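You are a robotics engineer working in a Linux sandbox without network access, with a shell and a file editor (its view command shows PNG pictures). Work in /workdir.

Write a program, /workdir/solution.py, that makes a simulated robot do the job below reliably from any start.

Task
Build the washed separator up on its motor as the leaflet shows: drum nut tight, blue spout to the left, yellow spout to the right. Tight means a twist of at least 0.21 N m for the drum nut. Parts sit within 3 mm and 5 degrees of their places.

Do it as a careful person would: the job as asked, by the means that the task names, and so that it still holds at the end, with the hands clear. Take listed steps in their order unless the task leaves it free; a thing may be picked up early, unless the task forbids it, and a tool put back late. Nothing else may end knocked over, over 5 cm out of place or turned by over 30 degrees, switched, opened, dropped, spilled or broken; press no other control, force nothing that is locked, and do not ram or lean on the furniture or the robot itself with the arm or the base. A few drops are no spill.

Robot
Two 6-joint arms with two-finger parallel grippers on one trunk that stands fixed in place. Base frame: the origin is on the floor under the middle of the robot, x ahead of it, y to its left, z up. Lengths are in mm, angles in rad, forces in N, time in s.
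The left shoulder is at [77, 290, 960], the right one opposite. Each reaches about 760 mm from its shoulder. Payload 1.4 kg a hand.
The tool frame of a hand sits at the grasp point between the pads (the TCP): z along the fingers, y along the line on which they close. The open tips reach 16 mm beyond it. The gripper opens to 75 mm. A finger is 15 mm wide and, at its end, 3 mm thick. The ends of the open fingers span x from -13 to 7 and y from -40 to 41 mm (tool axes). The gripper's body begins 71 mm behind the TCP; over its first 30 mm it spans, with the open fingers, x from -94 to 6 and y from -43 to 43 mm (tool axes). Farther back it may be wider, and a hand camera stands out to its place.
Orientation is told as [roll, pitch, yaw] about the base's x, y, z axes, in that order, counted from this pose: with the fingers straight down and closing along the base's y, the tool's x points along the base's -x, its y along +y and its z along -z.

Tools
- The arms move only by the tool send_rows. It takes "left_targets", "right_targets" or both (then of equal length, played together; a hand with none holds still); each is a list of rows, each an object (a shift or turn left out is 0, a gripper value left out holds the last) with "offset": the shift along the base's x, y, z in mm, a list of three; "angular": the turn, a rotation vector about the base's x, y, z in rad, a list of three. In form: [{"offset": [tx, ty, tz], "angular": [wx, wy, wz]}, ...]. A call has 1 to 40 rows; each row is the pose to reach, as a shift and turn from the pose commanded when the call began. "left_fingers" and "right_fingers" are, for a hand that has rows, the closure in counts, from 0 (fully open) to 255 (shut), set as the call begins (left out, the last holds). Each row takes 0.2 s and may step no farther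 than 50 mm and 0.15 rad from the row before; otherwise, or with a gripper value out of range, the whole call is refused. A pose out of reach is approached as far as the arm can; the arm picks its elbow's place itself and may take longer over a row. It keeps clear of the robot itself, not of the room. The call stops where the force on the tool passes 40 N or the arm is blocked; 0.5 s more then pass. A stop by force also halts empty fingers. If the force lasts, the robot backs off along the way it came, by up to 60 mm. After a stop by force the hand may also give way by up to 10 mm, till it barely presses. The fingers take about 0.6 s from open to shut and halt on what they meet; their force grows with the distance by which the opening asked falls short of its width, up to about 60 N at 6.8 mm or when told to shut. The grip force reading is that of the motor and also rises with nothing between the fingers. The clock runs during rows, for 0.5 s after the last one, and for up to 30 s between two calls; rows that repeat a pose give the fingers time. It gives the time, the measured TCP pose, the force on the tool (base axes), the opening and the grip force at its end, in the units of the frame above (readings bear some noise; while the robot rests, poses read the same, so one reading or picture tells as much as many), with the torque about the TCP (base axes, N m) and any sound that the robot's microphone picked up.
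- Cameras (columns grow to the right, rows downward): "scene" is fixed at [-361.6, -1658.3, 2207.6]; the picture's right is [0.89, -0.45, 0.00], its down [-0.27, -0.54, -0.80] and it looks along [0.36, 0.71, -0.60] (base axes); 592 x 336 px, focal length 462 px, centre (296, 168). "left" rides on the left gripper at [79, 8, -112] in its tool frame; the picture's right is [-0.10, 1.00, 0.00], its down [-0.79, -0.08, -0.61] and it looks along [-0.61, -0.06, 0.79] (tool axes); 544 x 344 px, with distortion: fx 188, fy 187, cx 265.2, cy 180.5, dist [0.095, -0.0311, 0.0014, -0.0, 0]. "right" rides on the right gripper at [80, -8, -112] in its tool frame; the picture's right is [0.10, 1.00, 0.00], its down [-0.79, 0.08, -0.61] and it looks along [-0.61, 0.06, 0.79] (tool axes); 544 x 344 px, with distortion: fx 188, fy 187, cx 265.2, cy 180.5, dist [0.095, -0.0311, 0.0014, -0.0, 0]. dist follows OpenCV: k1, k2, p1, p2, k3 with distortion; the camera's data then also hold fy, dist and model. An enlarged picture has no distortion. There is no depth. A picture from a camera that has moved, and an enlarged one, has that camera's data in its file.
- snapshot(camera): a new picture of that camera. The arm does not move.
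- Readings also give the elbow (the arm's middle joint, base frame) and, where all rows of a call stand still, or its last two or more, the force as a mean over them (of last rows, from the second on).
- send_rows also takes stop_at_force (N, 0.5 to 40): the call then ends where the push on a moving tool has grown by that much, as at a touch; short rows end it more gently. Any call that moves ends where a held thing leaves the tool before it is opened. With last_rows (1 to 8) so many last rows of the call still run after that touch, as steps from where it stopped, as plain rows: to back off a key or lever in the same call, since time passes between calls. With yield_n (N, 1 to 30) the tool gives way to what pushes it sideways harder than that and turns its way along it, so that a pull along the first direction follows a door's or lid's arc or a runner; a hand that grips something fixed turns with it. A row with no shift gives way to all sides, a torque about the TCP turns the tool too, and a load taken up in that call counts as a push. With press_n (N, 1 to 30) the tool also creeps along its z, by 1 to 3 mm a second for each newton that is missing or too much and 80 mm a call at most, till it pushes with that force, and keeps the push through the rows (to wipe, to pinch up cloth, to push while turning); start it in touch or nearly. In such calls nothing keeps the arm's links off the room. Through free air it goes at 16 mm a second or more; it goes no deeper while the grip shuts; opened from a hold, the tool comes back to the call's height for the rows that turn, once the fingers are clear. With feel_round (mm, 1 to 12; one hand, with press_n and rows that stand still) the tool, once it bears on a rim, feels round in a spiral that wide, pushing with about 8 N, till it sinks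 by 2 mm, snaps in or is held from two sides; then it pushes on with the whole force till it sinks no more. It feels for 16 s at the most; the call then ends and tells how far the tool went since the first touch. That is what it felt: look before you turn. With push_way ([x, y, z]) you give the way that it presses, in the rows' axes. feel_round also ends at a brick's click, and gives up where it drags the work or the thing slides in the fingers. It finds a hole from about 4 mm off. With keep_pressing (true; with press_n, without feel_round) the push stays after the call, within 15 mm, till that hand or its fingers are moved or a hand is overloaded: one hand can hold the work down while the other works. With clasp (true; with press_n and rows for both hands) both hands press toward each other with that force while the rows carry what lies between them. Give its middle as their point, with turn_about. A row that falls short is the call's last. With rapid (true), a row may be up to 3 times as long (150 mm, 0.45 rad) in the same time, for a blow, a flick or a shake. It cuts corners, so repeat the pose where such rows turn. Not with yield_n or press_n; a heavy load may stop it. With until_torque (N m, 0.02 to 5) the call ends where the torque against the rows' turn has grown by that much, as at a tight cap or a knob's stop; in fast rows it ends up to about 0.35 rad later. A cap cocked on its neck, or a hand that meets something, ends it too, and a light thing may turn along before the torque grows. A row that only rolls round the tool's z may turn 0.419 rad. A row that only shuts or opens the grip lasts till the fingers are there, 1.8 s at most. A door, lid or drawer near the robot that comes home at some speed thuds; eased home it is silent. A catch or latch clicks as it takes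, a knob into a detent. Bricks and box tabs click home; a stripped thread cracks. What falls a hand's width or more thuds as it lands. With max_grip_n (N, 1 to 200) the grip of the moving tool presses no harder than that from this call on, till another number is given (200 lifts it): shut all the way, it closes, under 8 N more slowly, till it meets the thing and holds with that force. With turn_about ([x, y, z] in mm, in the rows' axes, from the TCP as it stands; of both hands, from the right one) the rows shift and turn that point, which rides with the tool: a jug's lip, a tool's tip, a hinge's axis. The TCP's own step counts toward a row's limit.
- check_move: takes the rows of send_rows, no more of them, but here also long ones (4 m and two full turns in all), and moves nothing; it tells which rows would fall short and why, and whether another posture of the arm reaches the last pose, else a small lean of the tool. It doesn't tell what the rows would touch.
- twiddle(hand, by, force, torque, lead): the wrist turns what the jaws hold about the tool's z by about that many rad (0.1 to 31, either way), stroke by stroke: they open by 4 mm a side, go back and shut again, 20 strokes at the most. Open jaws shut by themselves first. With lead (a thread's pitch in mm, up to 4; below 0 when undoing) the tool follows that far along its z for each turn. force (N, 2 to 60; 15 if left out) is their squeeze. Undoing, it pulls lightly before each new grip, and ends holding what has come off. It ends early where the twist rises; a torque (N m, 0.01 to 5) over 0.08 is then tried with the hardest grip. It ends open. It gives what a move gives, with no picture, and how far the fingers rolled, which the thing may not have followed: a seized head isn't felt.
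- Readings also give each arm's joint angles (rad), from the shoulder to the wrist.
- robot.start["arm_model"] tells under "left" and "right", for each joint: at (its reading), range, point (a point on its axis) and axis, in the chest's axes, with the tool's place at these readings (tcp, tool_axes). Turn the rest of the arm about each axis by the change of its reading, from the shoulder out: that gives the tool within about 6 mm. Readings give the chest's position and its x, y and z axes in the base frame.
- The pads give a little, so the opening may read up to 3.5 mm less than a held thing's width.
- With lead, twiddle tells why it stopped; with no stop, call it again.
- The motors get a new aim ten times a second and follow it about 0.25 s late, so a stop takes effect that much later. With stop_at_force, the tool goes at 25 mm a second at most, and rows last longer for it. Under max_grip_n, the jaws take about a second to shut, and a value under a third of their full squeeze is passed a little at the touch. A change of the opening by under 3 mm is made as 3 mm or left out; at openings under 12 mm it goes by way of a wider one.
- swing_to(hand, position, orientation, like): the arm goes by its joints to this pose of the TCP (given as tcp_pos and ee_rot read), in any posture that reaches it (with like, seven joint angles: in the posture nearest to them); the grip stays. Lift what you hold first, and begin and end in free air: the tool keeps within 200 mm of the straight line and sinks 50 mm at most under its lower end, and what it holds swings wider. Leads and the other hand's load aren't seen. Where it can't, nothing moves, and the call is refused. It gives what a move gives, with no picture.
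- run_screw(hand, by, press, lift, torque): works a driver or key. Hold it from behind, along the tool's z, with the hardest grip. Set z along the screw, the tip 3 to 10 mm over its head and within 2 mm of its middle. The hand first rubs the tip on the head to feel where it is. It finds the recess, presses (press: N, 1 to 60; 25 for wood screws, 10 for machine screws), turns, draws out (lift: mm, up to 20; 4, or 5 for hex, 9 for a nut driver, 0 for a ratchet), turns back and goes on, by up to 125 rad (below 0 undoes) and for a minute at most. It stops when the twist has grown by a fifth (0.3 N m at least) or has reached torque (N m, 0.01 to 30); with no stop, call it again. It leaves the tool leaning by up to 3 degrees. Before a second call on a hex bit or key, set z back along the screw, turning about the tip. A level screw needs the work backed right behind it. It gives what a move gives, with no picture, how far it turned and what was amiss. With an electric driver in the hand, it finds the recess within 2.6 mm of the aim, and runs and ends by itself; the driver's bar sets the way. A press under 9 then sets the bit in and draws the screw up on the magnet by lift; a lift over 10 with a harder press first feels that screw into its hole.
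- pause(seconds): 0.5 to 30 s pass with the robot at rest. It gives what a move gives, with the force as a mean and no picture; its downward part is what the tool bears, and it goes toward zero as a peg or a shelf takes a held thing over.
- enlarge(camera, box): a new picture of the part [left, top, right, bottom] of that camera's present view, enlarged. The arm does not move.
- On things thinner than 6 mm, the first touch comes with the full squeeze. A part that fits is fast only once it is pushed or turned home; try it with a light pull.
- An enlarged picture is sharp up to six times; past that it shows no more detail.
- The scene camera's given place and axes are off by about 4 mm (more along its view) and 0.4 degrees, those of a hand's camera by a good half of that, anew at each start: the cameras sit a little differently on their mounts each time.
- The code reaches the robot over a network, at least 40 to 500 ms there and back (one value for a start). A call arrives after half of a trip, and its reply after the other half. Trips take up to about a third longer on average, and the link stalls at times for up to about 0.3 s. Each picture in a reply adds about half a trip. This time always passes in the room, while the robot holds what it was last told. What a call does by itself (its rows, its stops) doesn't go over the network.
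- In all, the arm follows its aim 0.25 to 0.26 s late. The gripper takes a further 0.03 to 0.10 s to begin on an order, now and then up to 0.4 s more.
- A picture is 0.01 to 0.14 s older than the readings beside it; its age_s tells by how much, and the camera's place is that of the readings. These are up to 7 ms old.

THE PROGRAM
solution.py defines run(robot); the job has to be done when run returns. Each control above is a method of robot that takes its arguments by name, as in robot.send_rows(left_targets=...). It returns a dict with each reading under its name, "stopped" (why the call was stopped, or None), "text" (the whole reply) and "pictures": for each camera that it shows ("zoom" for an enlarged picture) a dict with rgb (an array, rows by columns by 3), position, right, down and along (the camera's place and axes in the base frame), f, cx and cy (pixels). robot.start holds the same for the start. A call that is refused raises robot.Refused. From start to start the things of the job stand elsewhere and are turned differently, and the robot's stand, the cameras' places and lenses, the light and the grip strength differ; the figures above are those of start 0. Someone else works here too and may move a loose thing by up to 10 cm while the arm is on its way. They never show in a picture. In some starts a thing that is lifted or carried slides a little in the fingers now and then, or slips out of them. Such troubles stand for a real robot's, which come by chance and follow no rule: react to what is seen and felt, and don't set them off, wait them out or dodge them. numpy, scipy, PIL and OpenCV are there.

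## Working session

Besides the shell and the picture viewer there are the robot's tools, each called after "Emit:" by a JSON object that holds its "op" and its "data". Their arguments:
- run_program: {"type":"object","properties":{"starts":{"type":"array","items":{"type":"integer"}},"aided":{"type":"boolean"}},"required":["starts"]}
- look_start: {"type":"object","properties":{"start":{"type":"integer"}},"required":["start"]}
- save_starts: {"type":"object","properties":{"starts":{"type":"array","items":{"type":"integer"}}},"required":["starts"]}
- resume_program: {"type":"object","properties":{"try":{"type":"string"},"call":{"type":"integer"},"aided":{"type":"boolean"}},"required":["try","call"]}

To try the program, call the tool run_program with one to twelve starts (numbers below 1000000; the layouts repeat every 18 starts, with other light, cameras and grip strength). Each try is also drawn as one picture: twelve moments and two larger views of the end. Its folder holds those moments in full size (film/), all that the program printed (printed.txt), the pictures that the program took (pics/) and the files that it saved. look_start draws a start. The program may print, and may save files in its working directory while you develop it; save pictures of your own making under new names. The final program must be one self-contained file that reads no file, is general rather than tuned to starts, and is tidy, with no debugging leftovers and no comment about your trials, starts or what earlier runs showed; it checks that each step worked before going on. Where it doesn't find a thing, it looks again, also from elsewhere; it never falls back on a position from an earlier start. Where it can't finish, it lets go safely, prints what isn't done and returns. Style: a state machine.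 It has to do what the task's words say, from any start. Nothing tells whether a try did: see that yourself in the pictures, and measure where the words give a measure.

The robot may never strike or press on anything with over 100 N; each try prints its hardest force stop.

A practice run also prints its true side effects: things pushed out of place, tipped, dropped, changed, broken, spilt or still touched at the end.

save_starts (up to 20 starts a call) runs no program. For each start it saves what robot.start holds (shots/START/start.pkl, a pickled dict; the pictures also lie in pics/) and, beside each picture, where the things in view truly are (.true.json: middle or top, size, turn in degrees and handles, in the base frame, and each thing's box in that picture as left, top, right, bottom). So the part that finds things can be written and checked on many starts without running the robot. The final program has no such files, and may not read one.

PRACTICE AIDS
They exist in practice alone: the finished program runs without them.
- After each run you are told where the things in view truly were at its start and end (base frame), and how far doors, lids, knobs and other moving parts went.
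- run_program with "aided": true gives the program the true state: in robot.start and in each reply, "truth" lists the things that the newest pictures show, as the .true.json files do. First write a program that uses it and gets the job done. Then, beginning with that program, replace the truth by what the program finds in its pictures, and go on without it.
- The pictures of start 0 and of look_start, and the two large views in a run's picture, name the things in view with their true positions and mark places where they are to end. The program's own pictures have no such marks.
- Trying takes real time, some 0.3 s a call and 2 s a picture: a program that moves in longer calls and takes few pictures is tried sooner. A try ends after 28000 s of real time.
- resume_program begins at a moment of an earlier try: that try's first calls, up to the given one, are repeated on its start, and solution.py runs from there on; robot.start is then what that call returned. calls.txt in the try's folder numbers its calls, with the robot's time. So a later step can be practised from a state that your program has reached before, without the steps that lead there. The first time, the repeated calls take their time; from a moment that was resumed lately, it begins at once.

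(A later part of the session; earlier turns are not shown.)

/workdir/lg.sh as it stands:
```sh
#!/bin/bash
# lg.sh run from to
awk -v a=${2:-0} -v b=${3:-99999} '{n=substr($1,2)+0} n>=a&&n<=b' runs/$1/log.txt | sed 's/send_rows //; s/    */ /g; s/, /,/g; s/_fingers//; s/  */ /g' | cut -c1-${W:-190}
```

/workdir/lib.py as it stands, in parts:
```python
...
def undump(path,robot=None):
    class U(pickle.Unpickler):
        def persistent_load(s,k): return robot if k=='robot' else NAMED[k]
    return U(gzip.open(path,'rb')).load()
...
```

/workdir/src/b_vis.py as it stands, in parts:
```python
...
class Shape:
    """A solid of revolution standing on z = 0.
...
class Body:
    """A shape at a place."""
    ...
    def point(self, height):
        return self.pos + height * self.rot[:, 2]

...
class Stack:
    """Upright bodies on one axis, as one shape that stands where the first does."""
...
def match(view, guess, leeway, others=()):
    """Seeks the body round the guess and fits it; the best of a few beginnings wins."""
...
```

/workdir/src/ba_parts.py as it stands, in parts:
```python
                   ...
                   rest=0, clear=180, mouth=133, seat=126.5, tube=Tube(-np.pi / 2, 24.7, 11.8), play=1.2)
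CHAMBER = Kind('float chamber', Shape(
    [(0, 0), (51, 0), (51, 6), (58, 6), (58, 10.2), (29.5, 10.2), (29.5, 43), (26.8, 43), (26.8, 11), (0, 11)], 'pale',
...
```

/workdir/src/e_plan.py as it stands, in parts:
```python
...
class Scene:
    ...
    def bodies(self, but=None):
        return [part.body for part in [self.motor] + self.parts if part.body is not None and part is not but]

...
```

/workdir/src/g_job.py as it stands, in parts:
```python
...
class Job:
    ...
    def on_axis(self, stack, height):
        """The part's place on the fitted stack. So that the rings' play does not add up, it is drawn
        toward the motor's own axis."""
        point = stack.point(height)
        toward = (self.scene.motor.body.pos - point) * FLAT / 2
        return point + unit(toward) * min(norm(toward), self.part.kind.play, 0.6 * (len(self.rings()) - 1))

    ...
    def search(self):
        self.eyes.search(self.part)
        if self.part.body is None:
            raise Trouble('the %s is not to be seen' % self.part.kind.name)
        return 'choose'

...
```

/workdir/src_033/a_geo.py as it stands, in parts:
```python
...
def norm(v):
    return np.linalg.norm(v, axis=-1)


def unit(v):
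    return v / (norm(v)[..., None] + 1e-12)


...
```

```bash
cd /workdir; for s in 53 36 37 38 39 40 44 46 47 48 51 52; do echo -- $s; grep -E 'sits (float|milk)|== (choose|recover) (float|milk)' runs/034_start$s/log.txt | sed 's/believed \[[^]]*\]//; s/^\[[0-9]* [0-9]*s\] *//; s/ z\[.*//; s/  */ /g; s/== [a-z]* [a-z ]*true/T/; s/\] [0-9. ]*$/]/; s/sits //; s/float chamber/ch/; s/milk //; s/\.0//g; s/, [0-9]*\]/]/' | uniq | paste -s -d' '; done
```

```text
-- 53
ch [-0.39 -06 1.77] T [495, 149] float [ 1.29 1.4 -1.57] T [495, 151] T [665, 504] bowl [ 0.48 0.57 -0.99] T [495, 150] plug [-0.25 0.57 05] T [494, 150]
-- 36
ch [ 0.51 -01 0.38] T [546, 100] float [ 0.12 -1.42 -14] T [545, 99] T [539, 100] T [542, 99] T [361, 65] bowl [ 0.77 0.1 -1.78] T [546, 100] plug [-1.51 1.16 0.64] T [545, 100]
-- 37
ch [0.11 0.32 0.81] T [545, 100] float [ 1.66 04 -1.19] T [545, 101] bowl [ 0.36 1.27 -0.84] T [544, 101] plug [-1.27 0.46 0.37] T [544, 101]
-- 38
ch [-02 -0.77 1.16] T [546, 98] float [ 0.97 -0.13 -0.9 ] T [546, 100] bowl [-04 -0.35 -0.44] T [545, 99] T [326, -285] plug [-0.8 -0.71 0.21] T [545, 98]
-- 39
ch [ 0.7 -0.12 15] T [547, 100] float [ 0.39 -01 -16] T [545, 101] bowl [ 1.77 -0.84 -0.13] T [547, 100] plug [-0.53 0.43 0.65] T [548, 99]
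-- 40
T [430, 79] ch [04 0.89 1.95] T [545, -198] float [ 0.66 1.95 -1.5 ] T [544, -197] T [410, 121] bowl [-0.17 1.34 -1.31] T [544, -198] plug [-1.66 0.25 0.36] T [545, -198]
-- 44
ch [ 0.41 -0.34 0.68] T [546, 150] float [-2. -0.47 -1. ] T [542, 149] bowl [-16 0.7 1.25] T [544, 151] plug [-1.67 0.75 0.74] T [545, 151]
-- 46
ch [22 0.49 1.11] T [498, 150] float [ 0. 0.81 -1.13] T [496, 151] bowl [ 2.92 -0.8 -0.53] T [498, 149] bowl [-1.29 0.78 0.74] T [493, 151] plug [-1.54 19 0.96] T [495, 150]
-- 47
ch [ 1.28 -0.72 -0.1 ] T [547, 99] float [-0.13 0.33 -0.96] T [545, 101] bowl [ 0.77 2.75 -0.14] T [548, 97] bowl [ 0.23 -0.72 -0.43] T [545, 99] plug [-0.89 07 0.22] T [545, 99]
-- 48
ch [ 0.43 -0.43 0.66] T [546, 100] float [-0.51 0.16 -1.1 ] T [544, 100] bowl [ 3.95 -0.89 -12] T [549, 99] bowl [0.98 0.29 0.18] T [546, 100] plug [-2.93 0.93 0.67] T [545, 100] plug [-2.12 0.39 0.79] T [546, 99]
-- 51
ch [1.19 02 0.83] T [547, 100] float [-0.3 -0.21 -0.39] T [546, 100] bowl [ 1.88 0.88 -0.7 ] T [548, 102] plug [0.41 0.69 0.1 ] T [546, 101]
-- 52
ch [1.43 0.13 0.41] T [547, 150] float [-0.18 0.3 -1.89] T [544, 151] bowl [-0.69 0.23 -0.36] T [544, 151] plug [-1.53 -0.2 0.31] T [543, 151]
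```

```bash
cd /workdir; cat > ax.py <<'E'
exec(open('/workdir/lib.py').read())
import re,collections
res=collections.defaultdict(list)
for d in sorted(glob.glob('/workdir/runs/03[4]_*')):
    L=open(d+'/log.txt').read().split('\n')
    base=[re.search(r'true \[(.*?)\]',l).group(1) for l in L if '== choose drum base' in l]
    ax=np.round(np.array(base[-1].split(','),float)/5)*5
    last={}
    for i,l in enumerate(L):
        m=re.search(r'== check (blue spout|yellow spout|float chamber|float|milk bowl|milk plug) believed .*?true \[(.*?)\].*yaw (\S+)',l)
        if not m: continue
        t=np.array(m[2].split(','),float); n=int(l.split()[0][1:])
        if 'spout' in m[1]: t=t-39.2*np.array([np.cos(float(m[3])*DEG),np.sin(float(m[3])*DEG),0])
        t=(t-ax)*FLAT
        if norm(t)>8: continue
        last[m[1]]=t
        j=undump(f'{d}/s/{n:04d}_check_{m[1].split()[-1]}.pkl'); v,fits=undump(f'{d}/v/{n+1:04d}.pkl')
        f,st=fits[0][0],fits[-1][0]
        if len(fits)<2: continue
        ray=unit((f.pos-v.eye)*FLAT); R=np.array([ray,[-ray[1],ray[0],0]])
        p=f.pos if m[1]!='milk plug' else f.point(45)
        mo=j.scene.motor.body
        e={'cal':p-mo.pos,'stack':p-st.point(j.part.seat),'used':p-j.on_axis(st,j.part.seat)}
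        oth=j.scene.bodies(j.part)+[f]
        low=[mo]+[q.body for q in j.scene.parts if q.kind is SKIM_SPOUT and q.placed]
        q=match(v,Body(Stack(low),mo.pos),(3,3,3,.004),[o for o in oth if all(o is not b for b in low)]); e['low']=p-q.point(j.part.seat)
        for k,x in e.items(): res[m[1],k].append(np.r_[R@(x-t),q.count,q.support])
        if m[1]=='float':
            ch=[q for q in j.scene.parts if q.kind is CHAMBER][0]; q=match(v,ch.body,(3,3,3,.01),[f])
            res['float','rel chamber'].append(np.r_[R@(p-q.point(11)-t+last['float chamber']),q.count,q.support])
for k,r in res.items(): r=np.array(r); print(k,len(r),'mean',r.mean(0),'sd',r.std(0)[:2],'max',abs(r[:,:2]).max(0),'minn',r[:,2].min())
E
python3 ax.py
```

```text
Traceback (most recent call last):
  File "/workdir/ax.py", line 17, in <module>
    j=undump(f'{d}/s/{n:04d}_check_{m[1].split()[-1]}.pkl'); v,fits=undump(f'{d}/v/{n+1:04d}.pkl')
                                                                    ~~~~~~^^^^^^^^^^^^^^^^^^^^^^^^
  File "<string>", line 36, in undump
FileNotFoundError: [Errno 2] No such file or directory: '/workdir/runs/034_start38/v/0628.pkl'
```

```bash
cd /workdir; sed -i "s/^        j=undump(f'{d}\/s/        if not os.path.exists(f'{d}\/v\/{n+1:04d}.pkl'): continue\n&/" ax.py; python3 ax.py; ./lg.sh 034_start38 620 640 | sed 's/ [a-z]* joints allow.*//' | cut -c1-150 | head -24
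```

```text
('blue spout', 'cal') 13 mean [ 0.15  0.2  91.69  0.77] sd [0.4  0.69] max [0.74 1.17] minn 46.0
('blue spout', 'stack') 13 mean [ 0.25  0.67 91.69  0.77] sd [0.67 0.86] max [1.15 1.89] minn 46.0
('blue spout', 'used') 13 mean [ 0.25  0.67 91.69  0.77] sd [0.67 0.86] max [1.15 1.89] minn 46.0
('blue spout', 'low') 13 mean [ 0.02  0.53 91.69  0.77] sd [0.73 0.52] max [1.34 1.27] minn 46.0
('yellow spout', 'cal') 14 mean [  0.7    0.05 137.87   0.73] sd [0.58 0.54] max [1.87 1.33] minn 51.2
('yellow spout', 'stack') 14 mean [ -0.3    0.02 137.87   0.73] sd [1.26 0.67] max [2.44 1.2 ] minn 51.2
('yellow spout', 'used') 14 mean [  0.04   0.01 137.87   0.73] sd [1.02 0.57] max [1.84 1.23] minn 51.2
('yellow spout', 'low') 14 mean [ -0.34  -0.25 137.87   0.73] sd [0.92 0.86] max [1.89 1.44] minn 51.2
('float chamber', 'cal') 12 mean [ 0.1  -0.02 51.7   0.83] sd [0.56 0.45] max [1.38 0.89] minn 17.4
('float chamber', 'stack') 12 mean [-1.31 -0.22 51.7   0.83] sd [0.8  0.69] max [2.64 1.21] minn 17.4
('float chamber', 'used') 12 mean [-0.68 -0.14 51.7   0.83] sd [0.38 0.51] max [1.45 1.05] minn 17.4
('float chamber', 'low') 12 mean [-0.59  0.12 51.7   0.83] sd [0.6  0.46] max [1.52 0.84] minn 17.4
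('milk bowl', 'cal') 15 mean [-0.13  0.11 19.56  0.55] sd [1.14 0.82] max [4.19 2.51] minn 0.0
('milk bowl', 'stack') 15 mean [-0.4   0.04 19.56  0.55] sd [1.9  1.16] max [6.81 2.59] minn 0.0
('milk bowl', 'used') 15 mean [-0.28  0.08 19.56  0.55] sd [1.52 0.86] max [5.61 2.55] minn 0.0
('milk bowl', 'low') 15 mean [-1.25  0.13 19.56  0.55] sd [3.14 1.98] max [10.3  6.1] minn 0.0
('milk plug', 'cal') 13 mean [-1.09  0.16  0.    0.  ] sd [0.97 0.66] max [2.34 1.2 ] minn 0.0
('milk plug', 'stack') 13 mean [-1.6 -0.3  0.   0. ] sd [1.51 0.96] max [4.58 2.07] minn 0.0
('milk plug', 'used') 13 mean [-1.34 -0.07  0.    0.  ] sd [1.16 0.68] max [3.42 1.2 ] minn 0.0
('milk plug', 'low') 13 mean [1.17 0.36 0.   0.  ] sd [3.38 4.6 ] max [5.59 7.11] minn 0.0
('float', 'cal') 5 mean [ 0.98 -0.38 30.96  0.86] sd [0.8 0.4] max [1.94 1.14] minn 24.0
('float', 'stack') 5 mean [-0.14 -0.98 30.96  0.86] sd [1.76 0.66] max [2.59 1.96] minn 24.0
('float', 'used') 5 mean [ 0.42 -0.68 30.96  0.86] sd [1.2  0.47] max [1.91 1.55] minn 24.0
('float', 'low') 5 mean [ 0.21  0.08 30.96  0.86] sd [1.1  0.57] max [1.68 0.88] minn 24.0
('float', 'rel chamber') 5 mean [  1.26  -0.2  348.84   0.82] sd [1.   0.16] max [2.46 0.52] minn 342.2
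[620 985s] r 3 -> [540.8,99.8,989.7] F [0.8,0.4,0.3] M [0.01,-0.01,0.03] open 10.5 21.3
[620 985s] at mouth [ 0.19 -0.02 0.43]
[621 987s] r 5 -> [540.5,100.8,973.8] F [0.7,0.4,-1.4] M [-0.02,0.0,0.01] open 10.5 22.0
[621 987s] inserted 24.0 [ 0.3 0.29 -1.48]
[621 987s] == seat float believed [545.4 99.8 934. ] true [545.0,99.0,945.0] z[934.0,957.0] tilt 1 yaw 108.0
[622 988s] r 6 -> [539.0,100.0,953.5] F [1.6,1.2,0.4] M [-0.02,-0.01,0.05] open 10.5 21.2
[622 988s] inserted 4 [-0.95 -1.03 -1.75]
[623 990s] r 3 -> [538.7,100.2,957.4] F [-1.0,0.1,-0.8] M [0.0,-0.01,-0.02] open 10.5 21.0
[624 991s] r 2 -> [540.3,100.9,960.5] F [-0.3,-0.6,0.3] M [-0.02,-0.03,-0.01] open 10.5 21.8
[624 991s] hover [0.28 0.09 1.13]
[625 992s] r 3 -> [540.3,102.4,961.0] F [-2.1,-1.6,-1.3] M [0.0,0.0,0.0] open 10.5 21.9
[625 992s] inserted 5 [0.74 1.08 4.57]
[625 992s] == release float believed [546.1 100.8 921.1] true [546.0,100.0,933.0] z[922.0,944.0] tilt 1 yaw 108.0
[626 993s] r 1 {'right': 173} -> [540.3,102.8,959.0] F [-1.5,-1.5,-1.0] M [0.02,-0.02,0.02] open 24.6 0.0
[627 995s] r 5 -> [541.8,101.2,987.7] F [-1.2,-0.7,0.1] M [-0.02,-0.01,0.01] open 24.6 0.1
[627 995s] == check float believed [545.3 99.4 911.5] true [546.0,100.0,922.0] z[911.0,933.0] tilt 0 yaw 108.0
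[629 995s] fit FLOAT sup 1.00 col 0.00 n 10 at [545.6 98.9 910.9] d [ 0.3 -0.5 -0.6] tilt [-0. -0.2] sd [16.27 13.24 8.37]
[630 1000s] r 23 -> [309.4,-476.2,1036.4] F [0.8,-0.1,1.1] M [-0.02,0.05,-0.03] open 24.6 0.1
[631 1004s] l 15 -> [548.9,104.6,1056.1] F [-1.2,1.7,-1.4] M [0.0,0.05,0.0] open 75.0 0.2
[632 1004s] fit FLOAT sup 0.81 col 0.76 n 112 at [545.9 98.8 910. ] d [ 0.6 -0.5 -1.5] tilt [-0.2 0. ] sd [0.51 0.28 0.62]
[632 1004s] fit STACK sup 0.88 col 0.00 n 348 at [545.2 97.7 729.9] d [ 0.6 -2.6 0.4] tilt [0. 0.] sd [0.63 0.43 0.23]
[632 1004s] sits float [ 0.97 -0.13 -0.9 ] 0.2 0.0 0.81 112
[632 1004s] == choose float believed [544.6 100.3 910.5] true [546.0,100.0,922.0] z[911.0,933.0] tilt 0 yaw 108.0
[632 1004s] plan milk bowl left -1 (-8,33) (-45,33) 1.5 
```

```bash
cd /workdir; cat > ax2.py <<'E'
exec(open('/workdir/lib.py').read())
import re,collections
def scaled(sh,k):
    r=sh.rims.copy(); f=sh.flanks.copy(); r[:,0]=(r[:,0]+r[:,4])*k-r[:,4]; f[:,[0,2]]*=k
    return Shape(sh.profile*[k,1],sh.colour,r,f,sh.patches)
SC={'float':(1,.993,.986),'milk plug':(1,1.01,1.02)}
SH={n:{k:scaled(kind.shape,k) for k in SC.get(n,(1,))} for kind in LEAFLET for n in [kind.name]}
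res=collections.defaultdict(list)
for d in sorted(glob.glob('/workdir/runs/03[34]_*')):
    L=open(d+'/log.txt').read().split('\n')
    base=[re.search(r'true \[(.*?)\]',l).group(1) for l in L if '== choose drum base' in l]
    ax=np.round(np.array(base[-1].split(','),float)/5)*5
    for i,l in enumerate(L):
        m=re.search(r'== (check|insert) (blue spout|yellow spout|float chamber|float|milk bowl|milk plug) believed .*?true \[(.*?)\] z\[(.*?)\].*yaw (\S+)',l)
        if not m: continue
        st,name=m[1],m[2]; t=np.array(m[3].split(','),float); n=int(l.split()[0][1:])
        if 'spout' in name: t=t-39.2*np.array([np.cos(float(m[5])*DEG),np.sin(float(m[5])*DEG),0])
        z=np.array(m[4].split(','),float).mean()-730
        t=(t-ax)*FLAT
        if norm(t)>12 or abs(float(m[5]))<0 : continue
        n2=n
        if st=='check':
            k=next((k for k in range(i,len(L)) if '   sits' in L[k] or 'TROUBLE' in L[k] or '== choose' in L[k]))
            n2=int([x for x in L[i:k] if 'fit STACK' in x][-1].split()[0][1:]) if any('fit STACK' in x for x in L[i:k]) else None
        try: j=undump(f'{d}/s/{n:04d}_{st}_{name.split()[-1]}.pkl'); v,fits=undump(f'{d}/v/{n2:04d}.pkl')
        except Exception: continue
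        f,g,lw,oth=fits[0]; mo=j.scene.motor.body
        ray=unit((f.pos-v.eye)*FLAT); R=np.array([ray,[-ray[1],ray[0],0],UP]); h=j.part.kind.shape.top/2
        for k,sh in SH[name].items():
            q=match(v,Body(sh,g.pos,g.rot),lw,oth)
            res[name,st,k].append(np.r_[R@(q.point(h)-mo.pos-t-z*UP),q.support])
            if st=='check':
                q=match(v,Body(sh,mo.point(j.part.seat)),(2,2,.7,.004),oth)
                res[name,'tight',k].append(np.r_[R@(q.point(h)-mo.pos-t-z*UP),q.support])
for k,r in sorted(res.items()): r=np.array(r); print(k,len(r),'mean',r.mean(0),'sd',r.std(0)[:3],'max',abs(r[:,:2]).max(0),'minsup',r[:,3].min().round(2))
E
python3 ax2.py
```

```text
('blue spout', 'check', 1) 21 mean [ 0.02  0.06 -0.12  0.95] sd [0.42 0.62 0.41] max [0.75 1.18] minsup 0.89
('blue spout', 'insert', 1) 21 mean [ 0.35 -0.2   0.42  0.97] sd [0.49 0.54 0.78] max [1.14 1.17] minsup 0.92
('blue spout', 'tight', 1) 21 mean [ 0.02  0.06 -0.12  0.95] sd [0.42 0.62 0.39] max [0.76 1.18] minsup 0.9
('float', 'check', 0.986) 20 mean [-0.01 -0.15  0.29  0.82] sd [1.19 0.62 0.93] max [3.63 1.27] minsup 0.76
('float', 'check', 0.993) 20 mean [ 0.43 -0.15 -0.34  0.82] sd [0.95 0.62 0.66] max [3.   1.27] minsup 0.76
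('float', 'check', 1) 20 mean [ 0.96 -0.15 -1.02  0.82] sd [0.84 0.62 0.55] max [2.4  1.26] minsup 0.74
('float', 'insert', 0.986) 20 mean [-0.35 -0.24  0.59  0.77] sd [0.72 0.49 0.56] max [1.21 0.97] minsup 0.65
('float', 'insert', 0.993) 20 mean [ 0.46 -0.24  0.16  0.77] sd [0.75 0.49 0.56] max [2.1  0.98] minsup 0.66
('float', 'insert', 1) 20 mean [ 1.28 -0.24 -0.26  0.77] sd [0.78 0.49 0.61] max [2.98 0.98] minsup 0.66
('float', 'tight', 0.986) 20 mean [ 0.27 -0.13 -0.02  0.81] sd [0.54 0.61 0.36] max [1.12 1.2 ] minsup 0.73
('float', 'tight', 0.993) 20 mean [ 0.29 -0.12 -0.23  0.82] sd [0.52 0.63 0.25] max [1.39 1.15] minsup 0.73
('float', 'tight', 1) 20 mean [ 0.43 -0.13 -0.54  0.8 ] sd [0.58 0.62 0.16] max [1.85 1.17] minsup 0.71
('float chamber', 'check', 1) 19 mean [0.12 0.04 0.49 0.82] sd [0.59 0.41 0.35] max [1.36 0.92] minsup 0.59
('float chamber', 'insert', 1) 19 mean [0.46 0.22 0.27 0.84] sd [0.43 0.75 0.46] max [1.28 2.04] minsup 0.74
('float chamber', 'tight', 1) 19 mean [0.12 0.04 0.49 0.82] sd [0.59 0.41 0.34] max [1.36 0.92] minsup 0.59
('milk bowl', 'check', 1) 23 mean [0.15 0.24 1.45 0.73] sd [1.05 0.87 0.58] max [3.8  2.75] minsup 0.53
('milk bowl', 'insert', 1) 25 mean [1.54 0.45 1.81 0.69] sd [2.71 0.96 0.66] max [9.61 2.42] minsup 0.54
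('milk bowl', 'tight', 1) 23 mean [0.35 0.12 1.42 0.74] sd [0.52 0.68 0.46] max [1.79 1.58] minsup 0.62
('milk plug', 'check', 1) 21 mean [-0.69  0.13  0.3   0.86] sd [0.96 0.56 0.49] max [2.34 1.2 ] minsup 0.81
('milk plug', 'check', 1.01) 21 mean [ 0.05  0.13 -0.11  0.86] sd [0.97 0.56 0.51] max [1.58 1.2 ] minsup 0.81
('milk plug', 'check', 1.02) 21 mean [ 0.78  0.13 -0.52  0.85] sd [0.95 0.56 0.51] max [1.81 1.2 ] minsup 0.8
('milk plug', 'insert', 1) 21 mean [-0.14  0.19 -0.31  0.92] sd [1.   0.37 0.49] max [2.22 1.02] minsup 0.88
('milk plug', 'insert', 1.01) 21 mean [ 0.62  0.19 -0.52  0.92] sd [0.76 0.37 0.49] max [2.05 1.02] minsup 0.89
('milk plug', 'insert', 1.02) 21 mean [ 1.24  0.19 -0.71  0.92] sd [0.65 0.37 0.49] max [2.51 1.02] minsup 0.86
('milk plug', 'tight', 1) 21 mean [-0.56  0.14  0.18  0.86] sd [0.62 0.56 0.31] max [1.69 1.21] minsup 0.82
('milk plug', 'tight', 1.01) 21 mean [ 0.    0.14 -0.08  0.86] sd [0.61 0.56 0.31] max [1.12 1.21] minsup 0.82
('milk plug', 'tight', 1.02) 21 mean [ 0.59  0.14 -0.35  0.86] sd [0.61 0.56 0.32] max [1.62 1.22] minsup 0.81
('yellow spout', 'check', 1) 27 mean [ 0.52  0.13 -0.28  0.94] sd [0.65 0.53 0.45] max [1.86 1.34] minsup 0.85
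('yellow spout', 'insert', 1) 27 mean [0.53 0.11 0.35 0.92] sd [0.87 0.82 1.72] max [3.54 2.22] minsup 0.57
('yellow spout', 'tight', 1) 27 mean [ 0.52  0.13 -0.28  0.94] sd [0.65 0.53 0.45] max [1.87 1.35] minsup 0.84
```

```bash
cd /workdir; wc -l src/*.py; cat src/g_job.py
```

```text
   161 src/a_geo.py
   392 src/b_vis.py
   158 src/ba_parts.py
   119 src/c_cal.py
   233 src/d_arm.py
   350 src/e_plan.py
   264 src/f_find.py
   554 src/g_job.py
  2231 total


# ---------------------------------------------------------------- the job

class Job:
    """The state machine. Each state is a method that returns the name of the next one."""
    MOST_STEPS = 500
    MOST_TROUBLES = 6
    LEEWAY = np.array([5, 4, 6 * DEG, 3 * DEG])
    CENTRED = 2.7
    STUCK = 4.5
    # Where a part that stands on the rim is tried next: along and across the hand.
    PECKS = np.array([(0, 0, 0), (-2.7, 0, 0), (2.7, 0, 0), (-1.3, 2.3, 0), (1.3, -2.3, 0), (-1.3, -2.3, 0), (1.3, 2.3, 0),
                      (-5.4, 0, 0), (5.4, 0, 0)])
    BEARING = 4.5
    RUNNING_TWIST, FULL_TWIST, LEAST_TWIST = 0.2, 0.42, 0.3

    def __init__(self, robot):
        self.robot = robot
        self.calibration, self.arms = make_arms(robot)
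        self.scene = Scene(self.calibration, self.arms)
        self.eyes = Eyes(self.scene)
        self.state, self.steps = 'survey', 0
        self.part = self.scene.motor
        self.plan = self.arm = self.goal = self.strokes = self.failed = None

    def step(self):
        self.steps += 1
        try:
            self.state = getattr(self, self.state)()
        except (Trouble, self.robot.Refused) as trouble:
            print('Trouble in state %s: %s' % (self.state, trouble))
            log('TROUBLE', trouble)
            self.failed = self.state
            self.part.troubles += 1
            self.state = 'recover' if self.part.troubles < self.MOST_TROUBLES else 'give_up'
        if self.state and self.steps > self.MOST_STEPS:
            self.state = 'give_up'

    # ------------------------------------------------------------ helpers

    def seat_of(self, part):
        motor = self.scene.motor.body
        return Body(part.kind.shape, motor.point(part.seat),
                    motor.rot @ about(2, part.kind.tube.heading if part.kind.tube else 0))

    def held(self):
        """Where the part in the hand is now."""
        pos, rot = self.arm.pose()
        return Body(self.part.kind.shape, pos + rot @ self.part.hold[0], rot @ self.part.hold[1])

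    def note_hold(self, body):
        pos, rot = self.arm.pose()
        self.part.hold = rot.T @ (body.pos - pos), rot.T @ body.rot

    def holding(self):
        width = self.part.kind.grip.width
        return max(width - 5, 0.8) < self.arm.opening < width + 3

    def check_hold(self):
        if not self.holding():
            raise Trouble('the %s is not in the hand' % self.part.kind.name)

    def hand_for(self, lift, rot=None):
        """The hand's pose that holds the part so high over its goal."""
        rot = self.plan.put_rot if rot is None else rot
        return self.goal.pos + lift * UP - rot @ self.part.hold[0], rot

    def hover_height(self):
        return self.part.kind.clear + Plan.HOVER - self.part.seat if self.plan.final else 35.0

    def aim_hand(self, aside=0.0):
        """Turns the planned attitude till the part, as it sits in the hand, is as upright at its goal
        as joints and room allow. Returns by how much."""
        arm, kind, turned, before = self.arm, self.part.kind, self.part.hold[1], self.plan.put_rot
        yaws, shares = (a.ravel() for a in np.meshgrid(np.linspace(-0.6, 0.6, 13), np.linspace(0, 1, 5)))
        righting = turn_vector(swing(before @ turned[:, 2], UP))
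        rot = about(2, yaws) @ turn(np.outer(shares, righting)) @ before
        if kind.tube:
            rot = about(2, bearing(self.goal.rot[:, 0]) - bearing(rot @ turned[:, 0])) @ rot
        costs = 100 * (1 - shares) * norm(righting) + 2 * abs(yaws - aside)
        for lift in (kind.drop * self.plan.final, self.hover_height()):
            q = arm.joints(*self.hand_for(lift, rot))
            room, gap = joint_room(q), self.scene.gaps(arm_spheres(arm, q, arm.opening)[:, 2 * TIP_SPHERES:]).min(1)
            costs += 100 * (room < 0.01) + 2 * np.maximum(0, 1 - room / 0.1) ** 2 + 0.1 * np.maximum(0, 4 - gap) ** 2
        self.plan.put_rot = rot[costs.argmin()]
        return norm(turn_vector(self.plan.put_rot @ before.T))

    def over_motor(self, pos):
        return norm((pos - self.scene.motor.body.pos) * FLAT) < 45

    def fit_stack(self, view, others, leeway=3.0):
        bodies = [self.scene.motor.body] + [part.body for part in self.scene.parts if part.placed]
        return match(view, Body(Stack(bodies), bodies[0].pos), (leeway, leeway, leeway, 0.002 * leeway), others)

    def rings(self):
        """The motor and the wide rings that are built on it so far."""
        return [self.scene.motor] + [part for part in self.scene.parts if part.placed and part.kind.shape.radius > 50]

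    def stack_points(self):
        return frame_points(self.rings()[-1].body, 6)[:24]

    def on_axis(self, stack, height):
        """The part's place on the fitted stack. So that the rings' play does not add up, it is drawn
        toward the motor's own axis."""
        point = stack.point(height)
        toward = (self.scene.motor.body.pos - point) * FLAT / 2
        return point + unit(toward) * min(norm(toward), self.part.kind.play, 0.6 * (len(self.rings()) - 1))

    def picture_of(self, arm, body):
        """An enlarged picture of the part, and of the separator if it is to go there."""
        points = [frame_points(body, 10)] + [self.stack_points()] * self.plan.final
        if self.part.kind.tube:
            points.append(carried(self.part.kind.tube.spheres, body.pos, body.rot)[:, :3])
        return arm.look(np.vstack(points))

    # ------------------------------------------------------------ finding and taking a part

    def survey(self):
        self.eyes.survey()
        return 'choose'

    def choose(self):
        self.eyes.learn()
        waiting = [part for part in self.scene.parts if not part.placed]
        if not waiting:
            return 'finish'
        self.part, self.arm = waiting[0], None
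        if self.part.body is None:
            return 'search'
        self.plan = Plan(self.scene, self.part, self.seat_of(self.part))
        self.arm, self.goal = self.plan.arm, self.plan.goal
        return 'approach'

    def search(self):
        self.eyes.search(self.part)
        if self.part.body is None:
            raise Trouble('the %s is not to be seen' % self.part.kind.name)
        return 'choose'

    def approach(self):
        """Comes down over the part in stages, and makes sure at each that it is still there."""
        arm, part, kind, rot = self.arm, self.part, self.part.kind, self.plan.take_rot
        for stage, above in enumerate(Plan.STAND_OFF):
            pos = kind.grip.hand_place(part.body.pos, rot, self.plan.side) + (kind.depth() + above) * UP
            if stage:
                arm.move(pos, rot, 90)
            else:
                self.eyes.travel(arm, pos, rot, kind.grip.opening)
            view, fit = self.eyes.examine(arm, part.body, (2.5, 2.5, 1.5, 0.015) if stage else (5, 5, 2.5, 0.02), part)
            if fit.count < 25:
                continue
            if fit.support < 0.55:
                part.forget(part.body.pos)
                raise Trouble('the %s is not where it was' % kind.name)
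            if not stage and part.landmark is not None and norm(fit.pos - part.body.pos) < 8:
                self.calibration.add(arm.name, view, fit, part.landmark, part.height)
            part.body.pos = fit.pos
            turned = kind.tube.turn_in(view, part.body, self.scene.bodies(part), 0.5) if kind.tube else None
            part.body.rot = part.body.rot @ about(2, turned or 0)
        return 'grasp'

    def grasp(self):
        arm, part, kind, rot = self.arm, self.part, self.part.kind, self.plan.take_rot
        pos = kind.grip.hand_place(part.body.pos, rot, self.plan.side)
        if arm.move(pos, rot, 40):
            raise Trouble('the hand met something on its way to the %s' % kind.name)
        arm.settle(pos, (1.5, 1.5, 1.2))
        if norm(arm.pose()[0] - pos) > 5:
            raise Trouble('the hand does not get to the %s' % kind.name)
        self.note_hold(part.body)
        offset, turned = part.hold
        offset[1] = -self.plan.side * kind.grip.offset * np.cos(kind.grip.flare) - kind.grip.height * turned[1, 2]
        arm.grip(0, kind.grip.force)
        self.check_hold()
        arm.bear(kind.weight, part.body.pos)
        part.forget(part.body.pos)
        arm.move(pos + self.plan.lift * UP, rot, 50)
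        self.check_hold()
        return 'carry'

    # ------------------------------------------------------------ putting it in its place

    def carry(self):
        self.aim_hand()
        self.eyes.travel(self.arm, *self.hand_for(self.hover_height()), part=self.part)
        self.check_hold()
        return 'align'

    def align(self):
        """Measures, in one picture, how the part sits in the hand and where its seat is."""
        arm, part, kind = self.arm, self.part, self.part.kind
        view = self.picture_of(arm, self.held())
        pos, rot = arm.pose()
        guess, pads = self.held(), pos + rot @ kind.grip.pad
        fit = match_held(view, guess, pads)
        log('   held', kind.name, round(fit.support, 2), rot.T @ (fit.pos - guess.pos), np.degrees(fit.rot[:2, 2]))
        if fit.support < 0.5:
            raise Trouble('the %s is not to be seen in the hand' % kind.name)
        if kind is RING:
            fit.pos = view.eye + HELD_RING_SCALE * (fit.pos - view.eye)
        if kind.tube:
            swung = bearing(fit.point(kind.grip.height) - pads) - bearing(guess.point(kind.grip.height) - pads)
            turned = kind.tube.turn_in(view, fit, [], 0.5)
            log('   tube', turned and turned / DEG, wrap(swung) / DEG)
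            fit.rot = fit.rot @ about(2, swung if turned is None else turned)
        self.note_hold(fit)
        arm.bear(kind.weight, fit.pos)
        if self.plan.final:
            stack = self.fit_stack(view, [fit])
            if stack.support < 0.5:
                raise Trouble('the separator does not look as it should')
            self.goal.pos = self.on_axis(stack, kind.mouth) + (part.seat - kind.mouth) * UP
            log('   axis', stack.point(kind.mouth) - self.scene.motor.body.point(kind.mouth))
        if self.aim_hand() > 0.18:
            return 'carry'
        return 'insert' if self.plan.final else 'set_down'

    def hover(self, lift, tolerance):
        pos, rot = self.hand_for(lift)
        self.arm.move(pos, rot, 60)
        self.arm.settle(pos, tolerance)
        self.check_hold()
        log('   at mouth' if tolerance[0] == 1 else '   hover', self.arm.pose()[0] - pos)

    def lower(self, lift, feel=0.0):
        """Lowers the part to this height over its goal, or feels round for the way there. Tells whether it is there."""
        pos, rot = self.hand_for(lift)
        if feel:
            self.arm.circle(pos, rot, feel)
        else:
            self.arm.move(pos, rot, 30)
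        self.check_hold()
        log('   felt' if feel else '   inserted', lift, self.arm.pose()[0] - pos)
        return self.arm.pose()[0][2] - pos[2] < self.STUCK

    def insert(self):
        """Enters the part; where it stands on the rim, it is lifted and tried a little to one side."""
        kind, aim = self.part.kind, self.goal.pos
        mouth = kind.mouth - self.part.seat
        self.hover(kind.clear - self.part.seat, (2.5, 2.5, 3))
        for shift in self.PECKS @ about(2, np.pi / 2 - bearing(self.plan.put_rot[:, 1])):
            self.goal.pos = aim + shift
            self.hover(mouth + 6, (1, 1, 2.5))
            if self.lower(max(mouth - 8, kind.drop - 2)):
                return 'seat'
        raise Trouble('the %s does not go in' % kind.name)

    def seat(self):
        """Takes the entered part down to where it is let go, and one with play to the middle of that."""
        kind = self.part.kind
        if not any(self.lower(kind.drop - 2, feel) for feel in (0, 3, 5.5, 8, 10)):
            raise Trouble('the %s does not go home' % kind.name)
        if kind.play and norm((self.held().pos - self.goal.pos) * FLAT) > 0.8:
            self.hover(kind.drop + 2, (0.7, 0.7, 2.5))
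            self.lower(kind.drop - 1)
        return 'release'

    def set_down(self):
        self.arm.move(*self.hand_for(8), 60)
        self.arm.move(*self.hand_for(-4), 20)
        return 'release'

    def release(self):
        arm, part, kind = self.arm, self.part, self.part.kind
        arm.grip(kind.grip.opening)
        part.hold = None
        part.body = Body(kind.shape, self.goal.pos + (kind is NUT and self.plan.final) * NUT.drop * UP, self.goal.rot)
        arm.bear(0, part.body.pos)
        pos, rot = arm.pose()
        arm.move(pos + self.plan.retreat() * UP, rot, 60)
        return 'check_ring' if kind is RING and self.plan.final else 'check'

    def inspect(self):
        """A picture of the part that was put down and the fit to it: from where the hand is, or else from above."""
        part, kind = self.part, self.part.kind
        leeway, wanted = (2, 2, 2.5, 0.03), 0.45
        for arm in itertools.chain([self.arm], self.eyes.vantages(part.body.point(kind.shape.top), 200, 0.55)):
            view = self.picture_of(arm, part.body)
            fit = match(view, part.body, leeway, self.scene.bodies(part))
            if fit.support > wanted and fit.count > 30:
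                return view, fit
            leeway, wanted = (4, 4, 4, 0.06), 0.6
        part.forget(part.body.pos)
        raise Trouble('the %s is not in its place' % kind.name)

    def check(self):
        """Sees whether the part sits where it should; if not, it is taken again from where it is."""
        part, kind = self.part, self.part.kind
        view, fit = self.inspect()
        miss = fit.pos - self.on_axis(self.fit_stack(view, [fit]), part.seat) if self.plan.final else None
        part.body = Body(kind.shape, fit.pos, part.body.rot)
        turned = self.eyes.sight_tube(part, view, self.LEEWAY[3]) if kind.tube else 0.0
        part.body.rot = part.body.rot @ about(2, turned)
        if not self.plan.final:
            part.height, part.landmark = 0, self.calibration.new_landmark(fit.pos)
            return 'choose'
        log('   sits', kind.name, miss, round(lean(fit.rot) / DEG, 1), round(turned / DEG, 1), round(fit.support, 2), round(fit.count))
        if kind is NUT:
            if miss[2] < NUT.drop - 3:
                return 'hold_drum'
            miss[2] -= NUT.drop
        faults = np.abs([norm(miss * FLAT), miss[2], lean(fit.rot), turned]) / self.LEEWAY
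        allowed = 2 if kind in (DISC, DIVIDER) else 1 + 0.2 * part.troubles
        if max(*faults, bool(kind.play) * norm(miss * FLAT) / self.CENTRED) > allowed:
            raise Trouble('the %s does not sit right' % kind.name)
        if kind is NUT:
            return 'hold_drum'
        part.body, part.placed = self.seat_of(part), True
        return 'choose'

    def sight_ring(self):
        """Finds the ring's seat and the ring on it anew. Tells whether both show."""
        ring = self.part
        view = self.picture_of(self.arm, ring.body)
        stack = self.fit_stack(view, [ring.body])
        seat = stack.point(ring.seat)
        fit = match(view, Body(RING_OUTLINE, seat + UP), (3, 3, 0.5, 0.012), self.scene.bodies(ring))
        log('   ring', fit.pos - seat, round(lean(fit.rot) / DEG, 1), round(fit.support, 2), round(stack.support, 2))
        if min(stack.support, fit.support) < 0.55:
            return False
        self.goal.pos, ring.body.pos = seat, fit.pos
        return True

    def check_ring(self):
        """The ring does not find its seat by itself: it may lie on the lip, off the middle."""
        ring = self.part
        for self.arm in itertools.chain([self.arm], self.eyes.vantages(ring.body.pos, 200, 0.4)):
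            if self.sight_ring():
                break
        else:
            return 'check'
        if norm((ring.body.pos - self.goal.pos) * FLAT) > 1.3 + 0.3 * ring.nudges and ring.nudges < 5:
            return 'centre_ring'
        ring.body, ring.placed = self.seat_of(ring), True
        return 'choose'

    def centre_ring(self):
        """Shuts the jaws lightly on the drum base, which pushes the ring to the middle."""
        ring, grip = self.part, CENTRING_GRIP
        ring.nudges += 1
        over = RING.clear + Plan.HOVER - ring.seat
        arm, rot = self.scene.hand_across(grip, self.goal.pos, ring.body.pos - self.goal.pos, (0, 20, over))
        log('plan squeeze', arm.name, round(bearing(rot[:, 1]) / DEG), round(lean(rot) / DEG), round(bearing(ring.body.pos - self.goal.pos) / DEG))
        self.arm = arm
        self.eyes.travel(arm, grip.hand_place(ring.body.pos + over * UP, rot, 0), rot, grip.opening)
        for lift in (24, 9):
            self.sight_ring()
            pos = grip.hand_place(ring.body.pos + lift * UP, rot, 0)
            arm.move(pos, rot, 60)
        arm.settle(pos, (1, 1, 1.5))
        pos = grip.hand_place(self.goal.pos, rot, 0)
        arm.move(pos, rot, 15)
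        arm.grip(0, grip.force)
        arm.grip(grip.opening)
        arm.move(pos + over * UP, rot, 50)
        return 'check_ring'

    # ------------------------------------------------------------ tightening the nut

    def hold_drum(self):
        """One hand takes the drum by its cover, the other comes over the nut."""
        cover = next(part for part in self.scene.parts if part.kind is COVER)
        strokes = Strokes(self.scene, cover, self.part)
        log('   strokes', strokes.holder.name, np.array([strokes.hold_yaw, strokes.hold_pitch, strokes.pitch, strokes.start, strokes.end]) / DEG)
        holder, self.arm = strokes.holder, strokes.turner
        self.eyes.travel(holder, *strokes.holder_pose(2), Arm.WIDEST)
        self.strokes = strokes
        for stage in (1, 0):
            view = holder.look(np.vstack([frame_points(cover.body, 25), frame_points(self.part.body, 10)]))
            stack = self.fit_stack(view, [self.part.body], 4)
            if stack.support < 0.5:
                raise Trouble('the drum does not look as it should')
            strokes.drum = stack.point(cover.seat)
            pos, rot = strokes.holder_pose(stage)
            holder.move(pos, rot, 30)
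            holder.settle(pos, (1.5, 1.5, 2))
        holder.grip(0, DRUM_GRIP.force)
        if abs(holder.opening - DRUM_GRIP.width + 1) > 3:
            raise Trouble('the drum is not in the hand')
        holder.press(self.BEARING)
        yaw = strokes.looking_yaw(Strokes.OVER)
        self.eyes.go(self.arm, self.arm.joints(*strokes.turner_pose(yaw, Strokes.OVER)), TURNING_GRIP.opening)
        self.sight_nut()
        self.swing_turner(yaw, strokes.start, Strokes.OVER)
        self.arm.move(*strokes.turner_pose(strokes.start), 40)
        self.turned, self.twist, self.stops, self.misses = 0.0, self.FULL_TWIST, 0, 0
        return 'turn_nut'

    def swing_turner(self, first, last, lift=0.0, pace=1.12, **options):
        return self.arm.trace(*self.strokes.turner_pose(np.linspace(first, last, 50), lift), 200, pace=pace, **options)

    def sight_nut(self):
        """Finds the nut and its seat anew with the turning hand's camera, as far as they show."""
        nut, strokes = self.part, self.strokes
        view = self.picture_of(self.arm, nut.body)
        fit, stack = match(view, nut.body, (2.5, 2.5, 4, 0.03)), self.fit_stack(view, [nut.body], 2)
        log('   nut', fit.pos - stack.point(nut.seat), [(t['name'], t['yaw'], t['foot_top_z'][0], t['tilt']) for t in self.robot.truth or [] if t['name'] in ('drum base', 'drum cover', 'drum nut')])
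        if fit.support > 0.5:
            if stack.support > 0.45:
                strokes.seat = stack.point(nut.seat)
            nut.body.pos, strokes.seat[:2] = fit.pos, fit.pos[:2]

    def turn_nut(self):
        """One stroke. The nut is run down briskly till it resists, then turned slowly with the full twist.
        It is tight when stroke after stroke ends on that twist, and the last one hardly turns it."""
        arm, strokes, nut = self.arm, self.strokes, self.part.body
        twist, pace = (self.twist, 0.6) if self.stops else (self.RUNNING_TWIST, 1.12)
        arm.settle(strokes.turner_pose(strokes.start)[0], (3, 3, 1.5))
        arm.grip(0, TURNING_GRIP.force)
        stopped = self.on_nut() and self.swing_turner(strokes.start, strokes.end, -0.5, pace, until_torque=twist)
        on_nut, too_low = self.on_nut(), arm.opening > TURNING_GRIP.width - 1
        arm.grip(TURNING_GRIP.opening)
        strokes.holder.press(self.BEARING)
        arc = wrap(strokes.start - bearing(arm.pose()[1][:, 1]) + np.pi / 2)
        yaw = strokes.start - arc
        self.turned += arc
        nut.pos[2] = max(nut.pos[2] - arc / (2 * np.pi) * THREAD_LEAD, strokes.seat[2])
        log('   stroke', twist, round(arc, 2), bool(stopped), self.stops, round(nut.pos[2] - strokes.seat[2], 1))
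        if not on_nut:
            self.misses += 1
            strokes.seat[2] += 1.5 if too_low else -1.5
        elif 'torque' in (stopped or ''):
            self.stops += 1
            if self.stops == 1:
                self.swing_turner(yaw, strokes.looking_yaw(0))
                yaw = strokes.looking_yaw(0)
                self.sight_nut()
        elif self.stops:
            self.twist, self.stops = max(0.95 * self.twist, self.LEAST_TWIST), 0
        self.swing_turner(yaw, strokes.start)
        if on_nut and self.stops >= (3 if arc < 0.3 else 7):
            if nut.pos[2] - strokes.seat[2] > 3.5 + self.part.troubles:
                raise Trouble('the drum nut sticks before it is down')
            return 'leave_drum'
        if self.misses > 5 or self.turned > 2 * np.pi * 15 / THREAD_LEAD:
            raise Trouble('the drum nut does not get tight')
        return 'turn_nut'

    def on_nut(self):
        return -3.5 < self.arm.opening - TURNING_GRIP.width < -0.4

    def leave_drum(self):
        self.part.body, self.part.placed = self.seat_of(self.part), True
        self.let_drum_go()
        return 'choose'

    def let_drum_go(self):
        strokes = self.strokes
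        holder, turner = strokes.holder, strokes.turner
        pos, rot = turner.pose()
        if norm(pos - strokes.seat) < 35:
            turner.grip(TURNING_GRIP.opening)
            turner.move(pos + Strokes.OVER * UP, rot, 50)
        holder.press(0)
        holder.grip(Arm.WIDEST)
        self.eyes.rest(turner)
        for stage in (1, 2):
            holder.move(*strokes.holder_pose(stage), 40)
        self.strokes = None

    # ------------------------------------------------------------ setbacks and the end

    def recover(self):
        """Gets the hands free after a setback, and picks the job up where it stands."""
        arm, part = self.arm, self.part
        if part.kind is MOTOR:
            return 'survey'
        if self.strokes or self.failed == 'hold_drum':
            if self.strokes:
                self.let_drum_go()
            return 'choose' if part.placed else 'check'
        if arm is None:
            return 'choose'
        if self.failed == 'centre_ring':
            arm.grip(Arm.WIDEST)
            self.eyes.rise(arm, RING.clear - RING.seat)
            return 'check_ring'
        if part.hold is not None:
            if self.holding():
                return self.try_again()
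            pos, part.hold = self.held().pos, None
            arm.bear(0, pos)
            if self.over_motor(pos) and self.plan.final and self.failed != 'grasp':
                return 'release'
            part.forget(pos)
        if arm.opening < part.kind.grip.opening - 3:
            arm.grip(part.kind.grip.opening)
        if self.failed in ('approach', 'grasp'):
            part.shunned.append((arm, self.plan.take_rot))
        self.eyes.rise(arm, part.kind.depth() + 20)
        return 'choose'

    def try_again(self):
        """Lifts the held part clear. It is offered again from another side, or put down to be gripped anew."""
        part = self.part
        self.lift_clear()
        if part.troubles % 3 != 2 or part.kind in (DISC, RING, PLUG) or not self.divert():
            self.aim_hand(0.3 * (-1) ** part.troubles)
        return 'carry'

    def lift_clear(self):
        pos = self.held().pos
        clear = self.part.kind.clear + Plan.HOVER if self.over_motor(pos) else 60
        self.eyes.rise(self.arm, self.calibration.table + clear - pos[2], self.part)

    def divert(self):
        """Makes a free spot of the table the goal of the part in the hand, if one is in reach."""
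        arm, part, kept = self.arm, self.part, self.goal
        pos, rot = arm.pose()
        rot = swing(self.held().rot[:, 2], UP) @ rot
        for aside, spot in itertools.product((0, 0.5, -0.5, 1, -1), self.scene.free_spots(part)):
            there = about(2, bearing(spot - arm.foot) - bearing(pos - arm.foot) + aside) @ rot
            self.goal = Body(part.kind.shape, spot, about(2, bearing(there @ part.hold[1][:, 0])))
            path = np.array([arm.joints(*self.hand_for(lift, there)) for lift in (35, 12)])
            if joint_room(path).min() > 0.08 and self.scene.clearances(arm, path, part.kind.grip.opening, part).min() > 8:
                self.plan.put_rot, self.plan.final = there, False
                return True
        self.goal = kept
        return False

    def put_away(self):
        """Stands the part that is in the hand on a free spot of the table, or else on what is under it."""
        self.lift_clear()
        if self.divert():
            self.carry()
        pos, rot = self.arm.pose()
        self.arm.move(pos - (self.held().pos[2] - self.calibration.table + 4) * UP, rot, 25, stop_at_force=8)

    def give_up(self):
        """Lets go safely and tells what is left."""
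        steps = []
        if self.strokes:
            steps = [self.let_drum_go]
        elif self.part.hold is not None:
            steps = [self.put_away, lambda: self.arm.grip(self.part.kind.grip.opening),
                     lambda: self.eyes.rise(self.arm, self.part.kind.depth() + 20)]
        for step in steps + [self.withdraw]:
            try:
                step()
            except (Trouble, self.robot.Refused) as trouble:
                print('Trouble while letting go: %s' % trouble)
        left = [part.kind.name for part in self.scene.parts if not part.placed]
        print('Not done: %s.' % (', '.join(left) or 'the last check'))
        return None

    def withdraw(self):
        for arm in self.arms.values():
            self.eyes.rest(arm)

    def finish(self):
        self.withdraw()
        print('The separator is built.')
        return None
```

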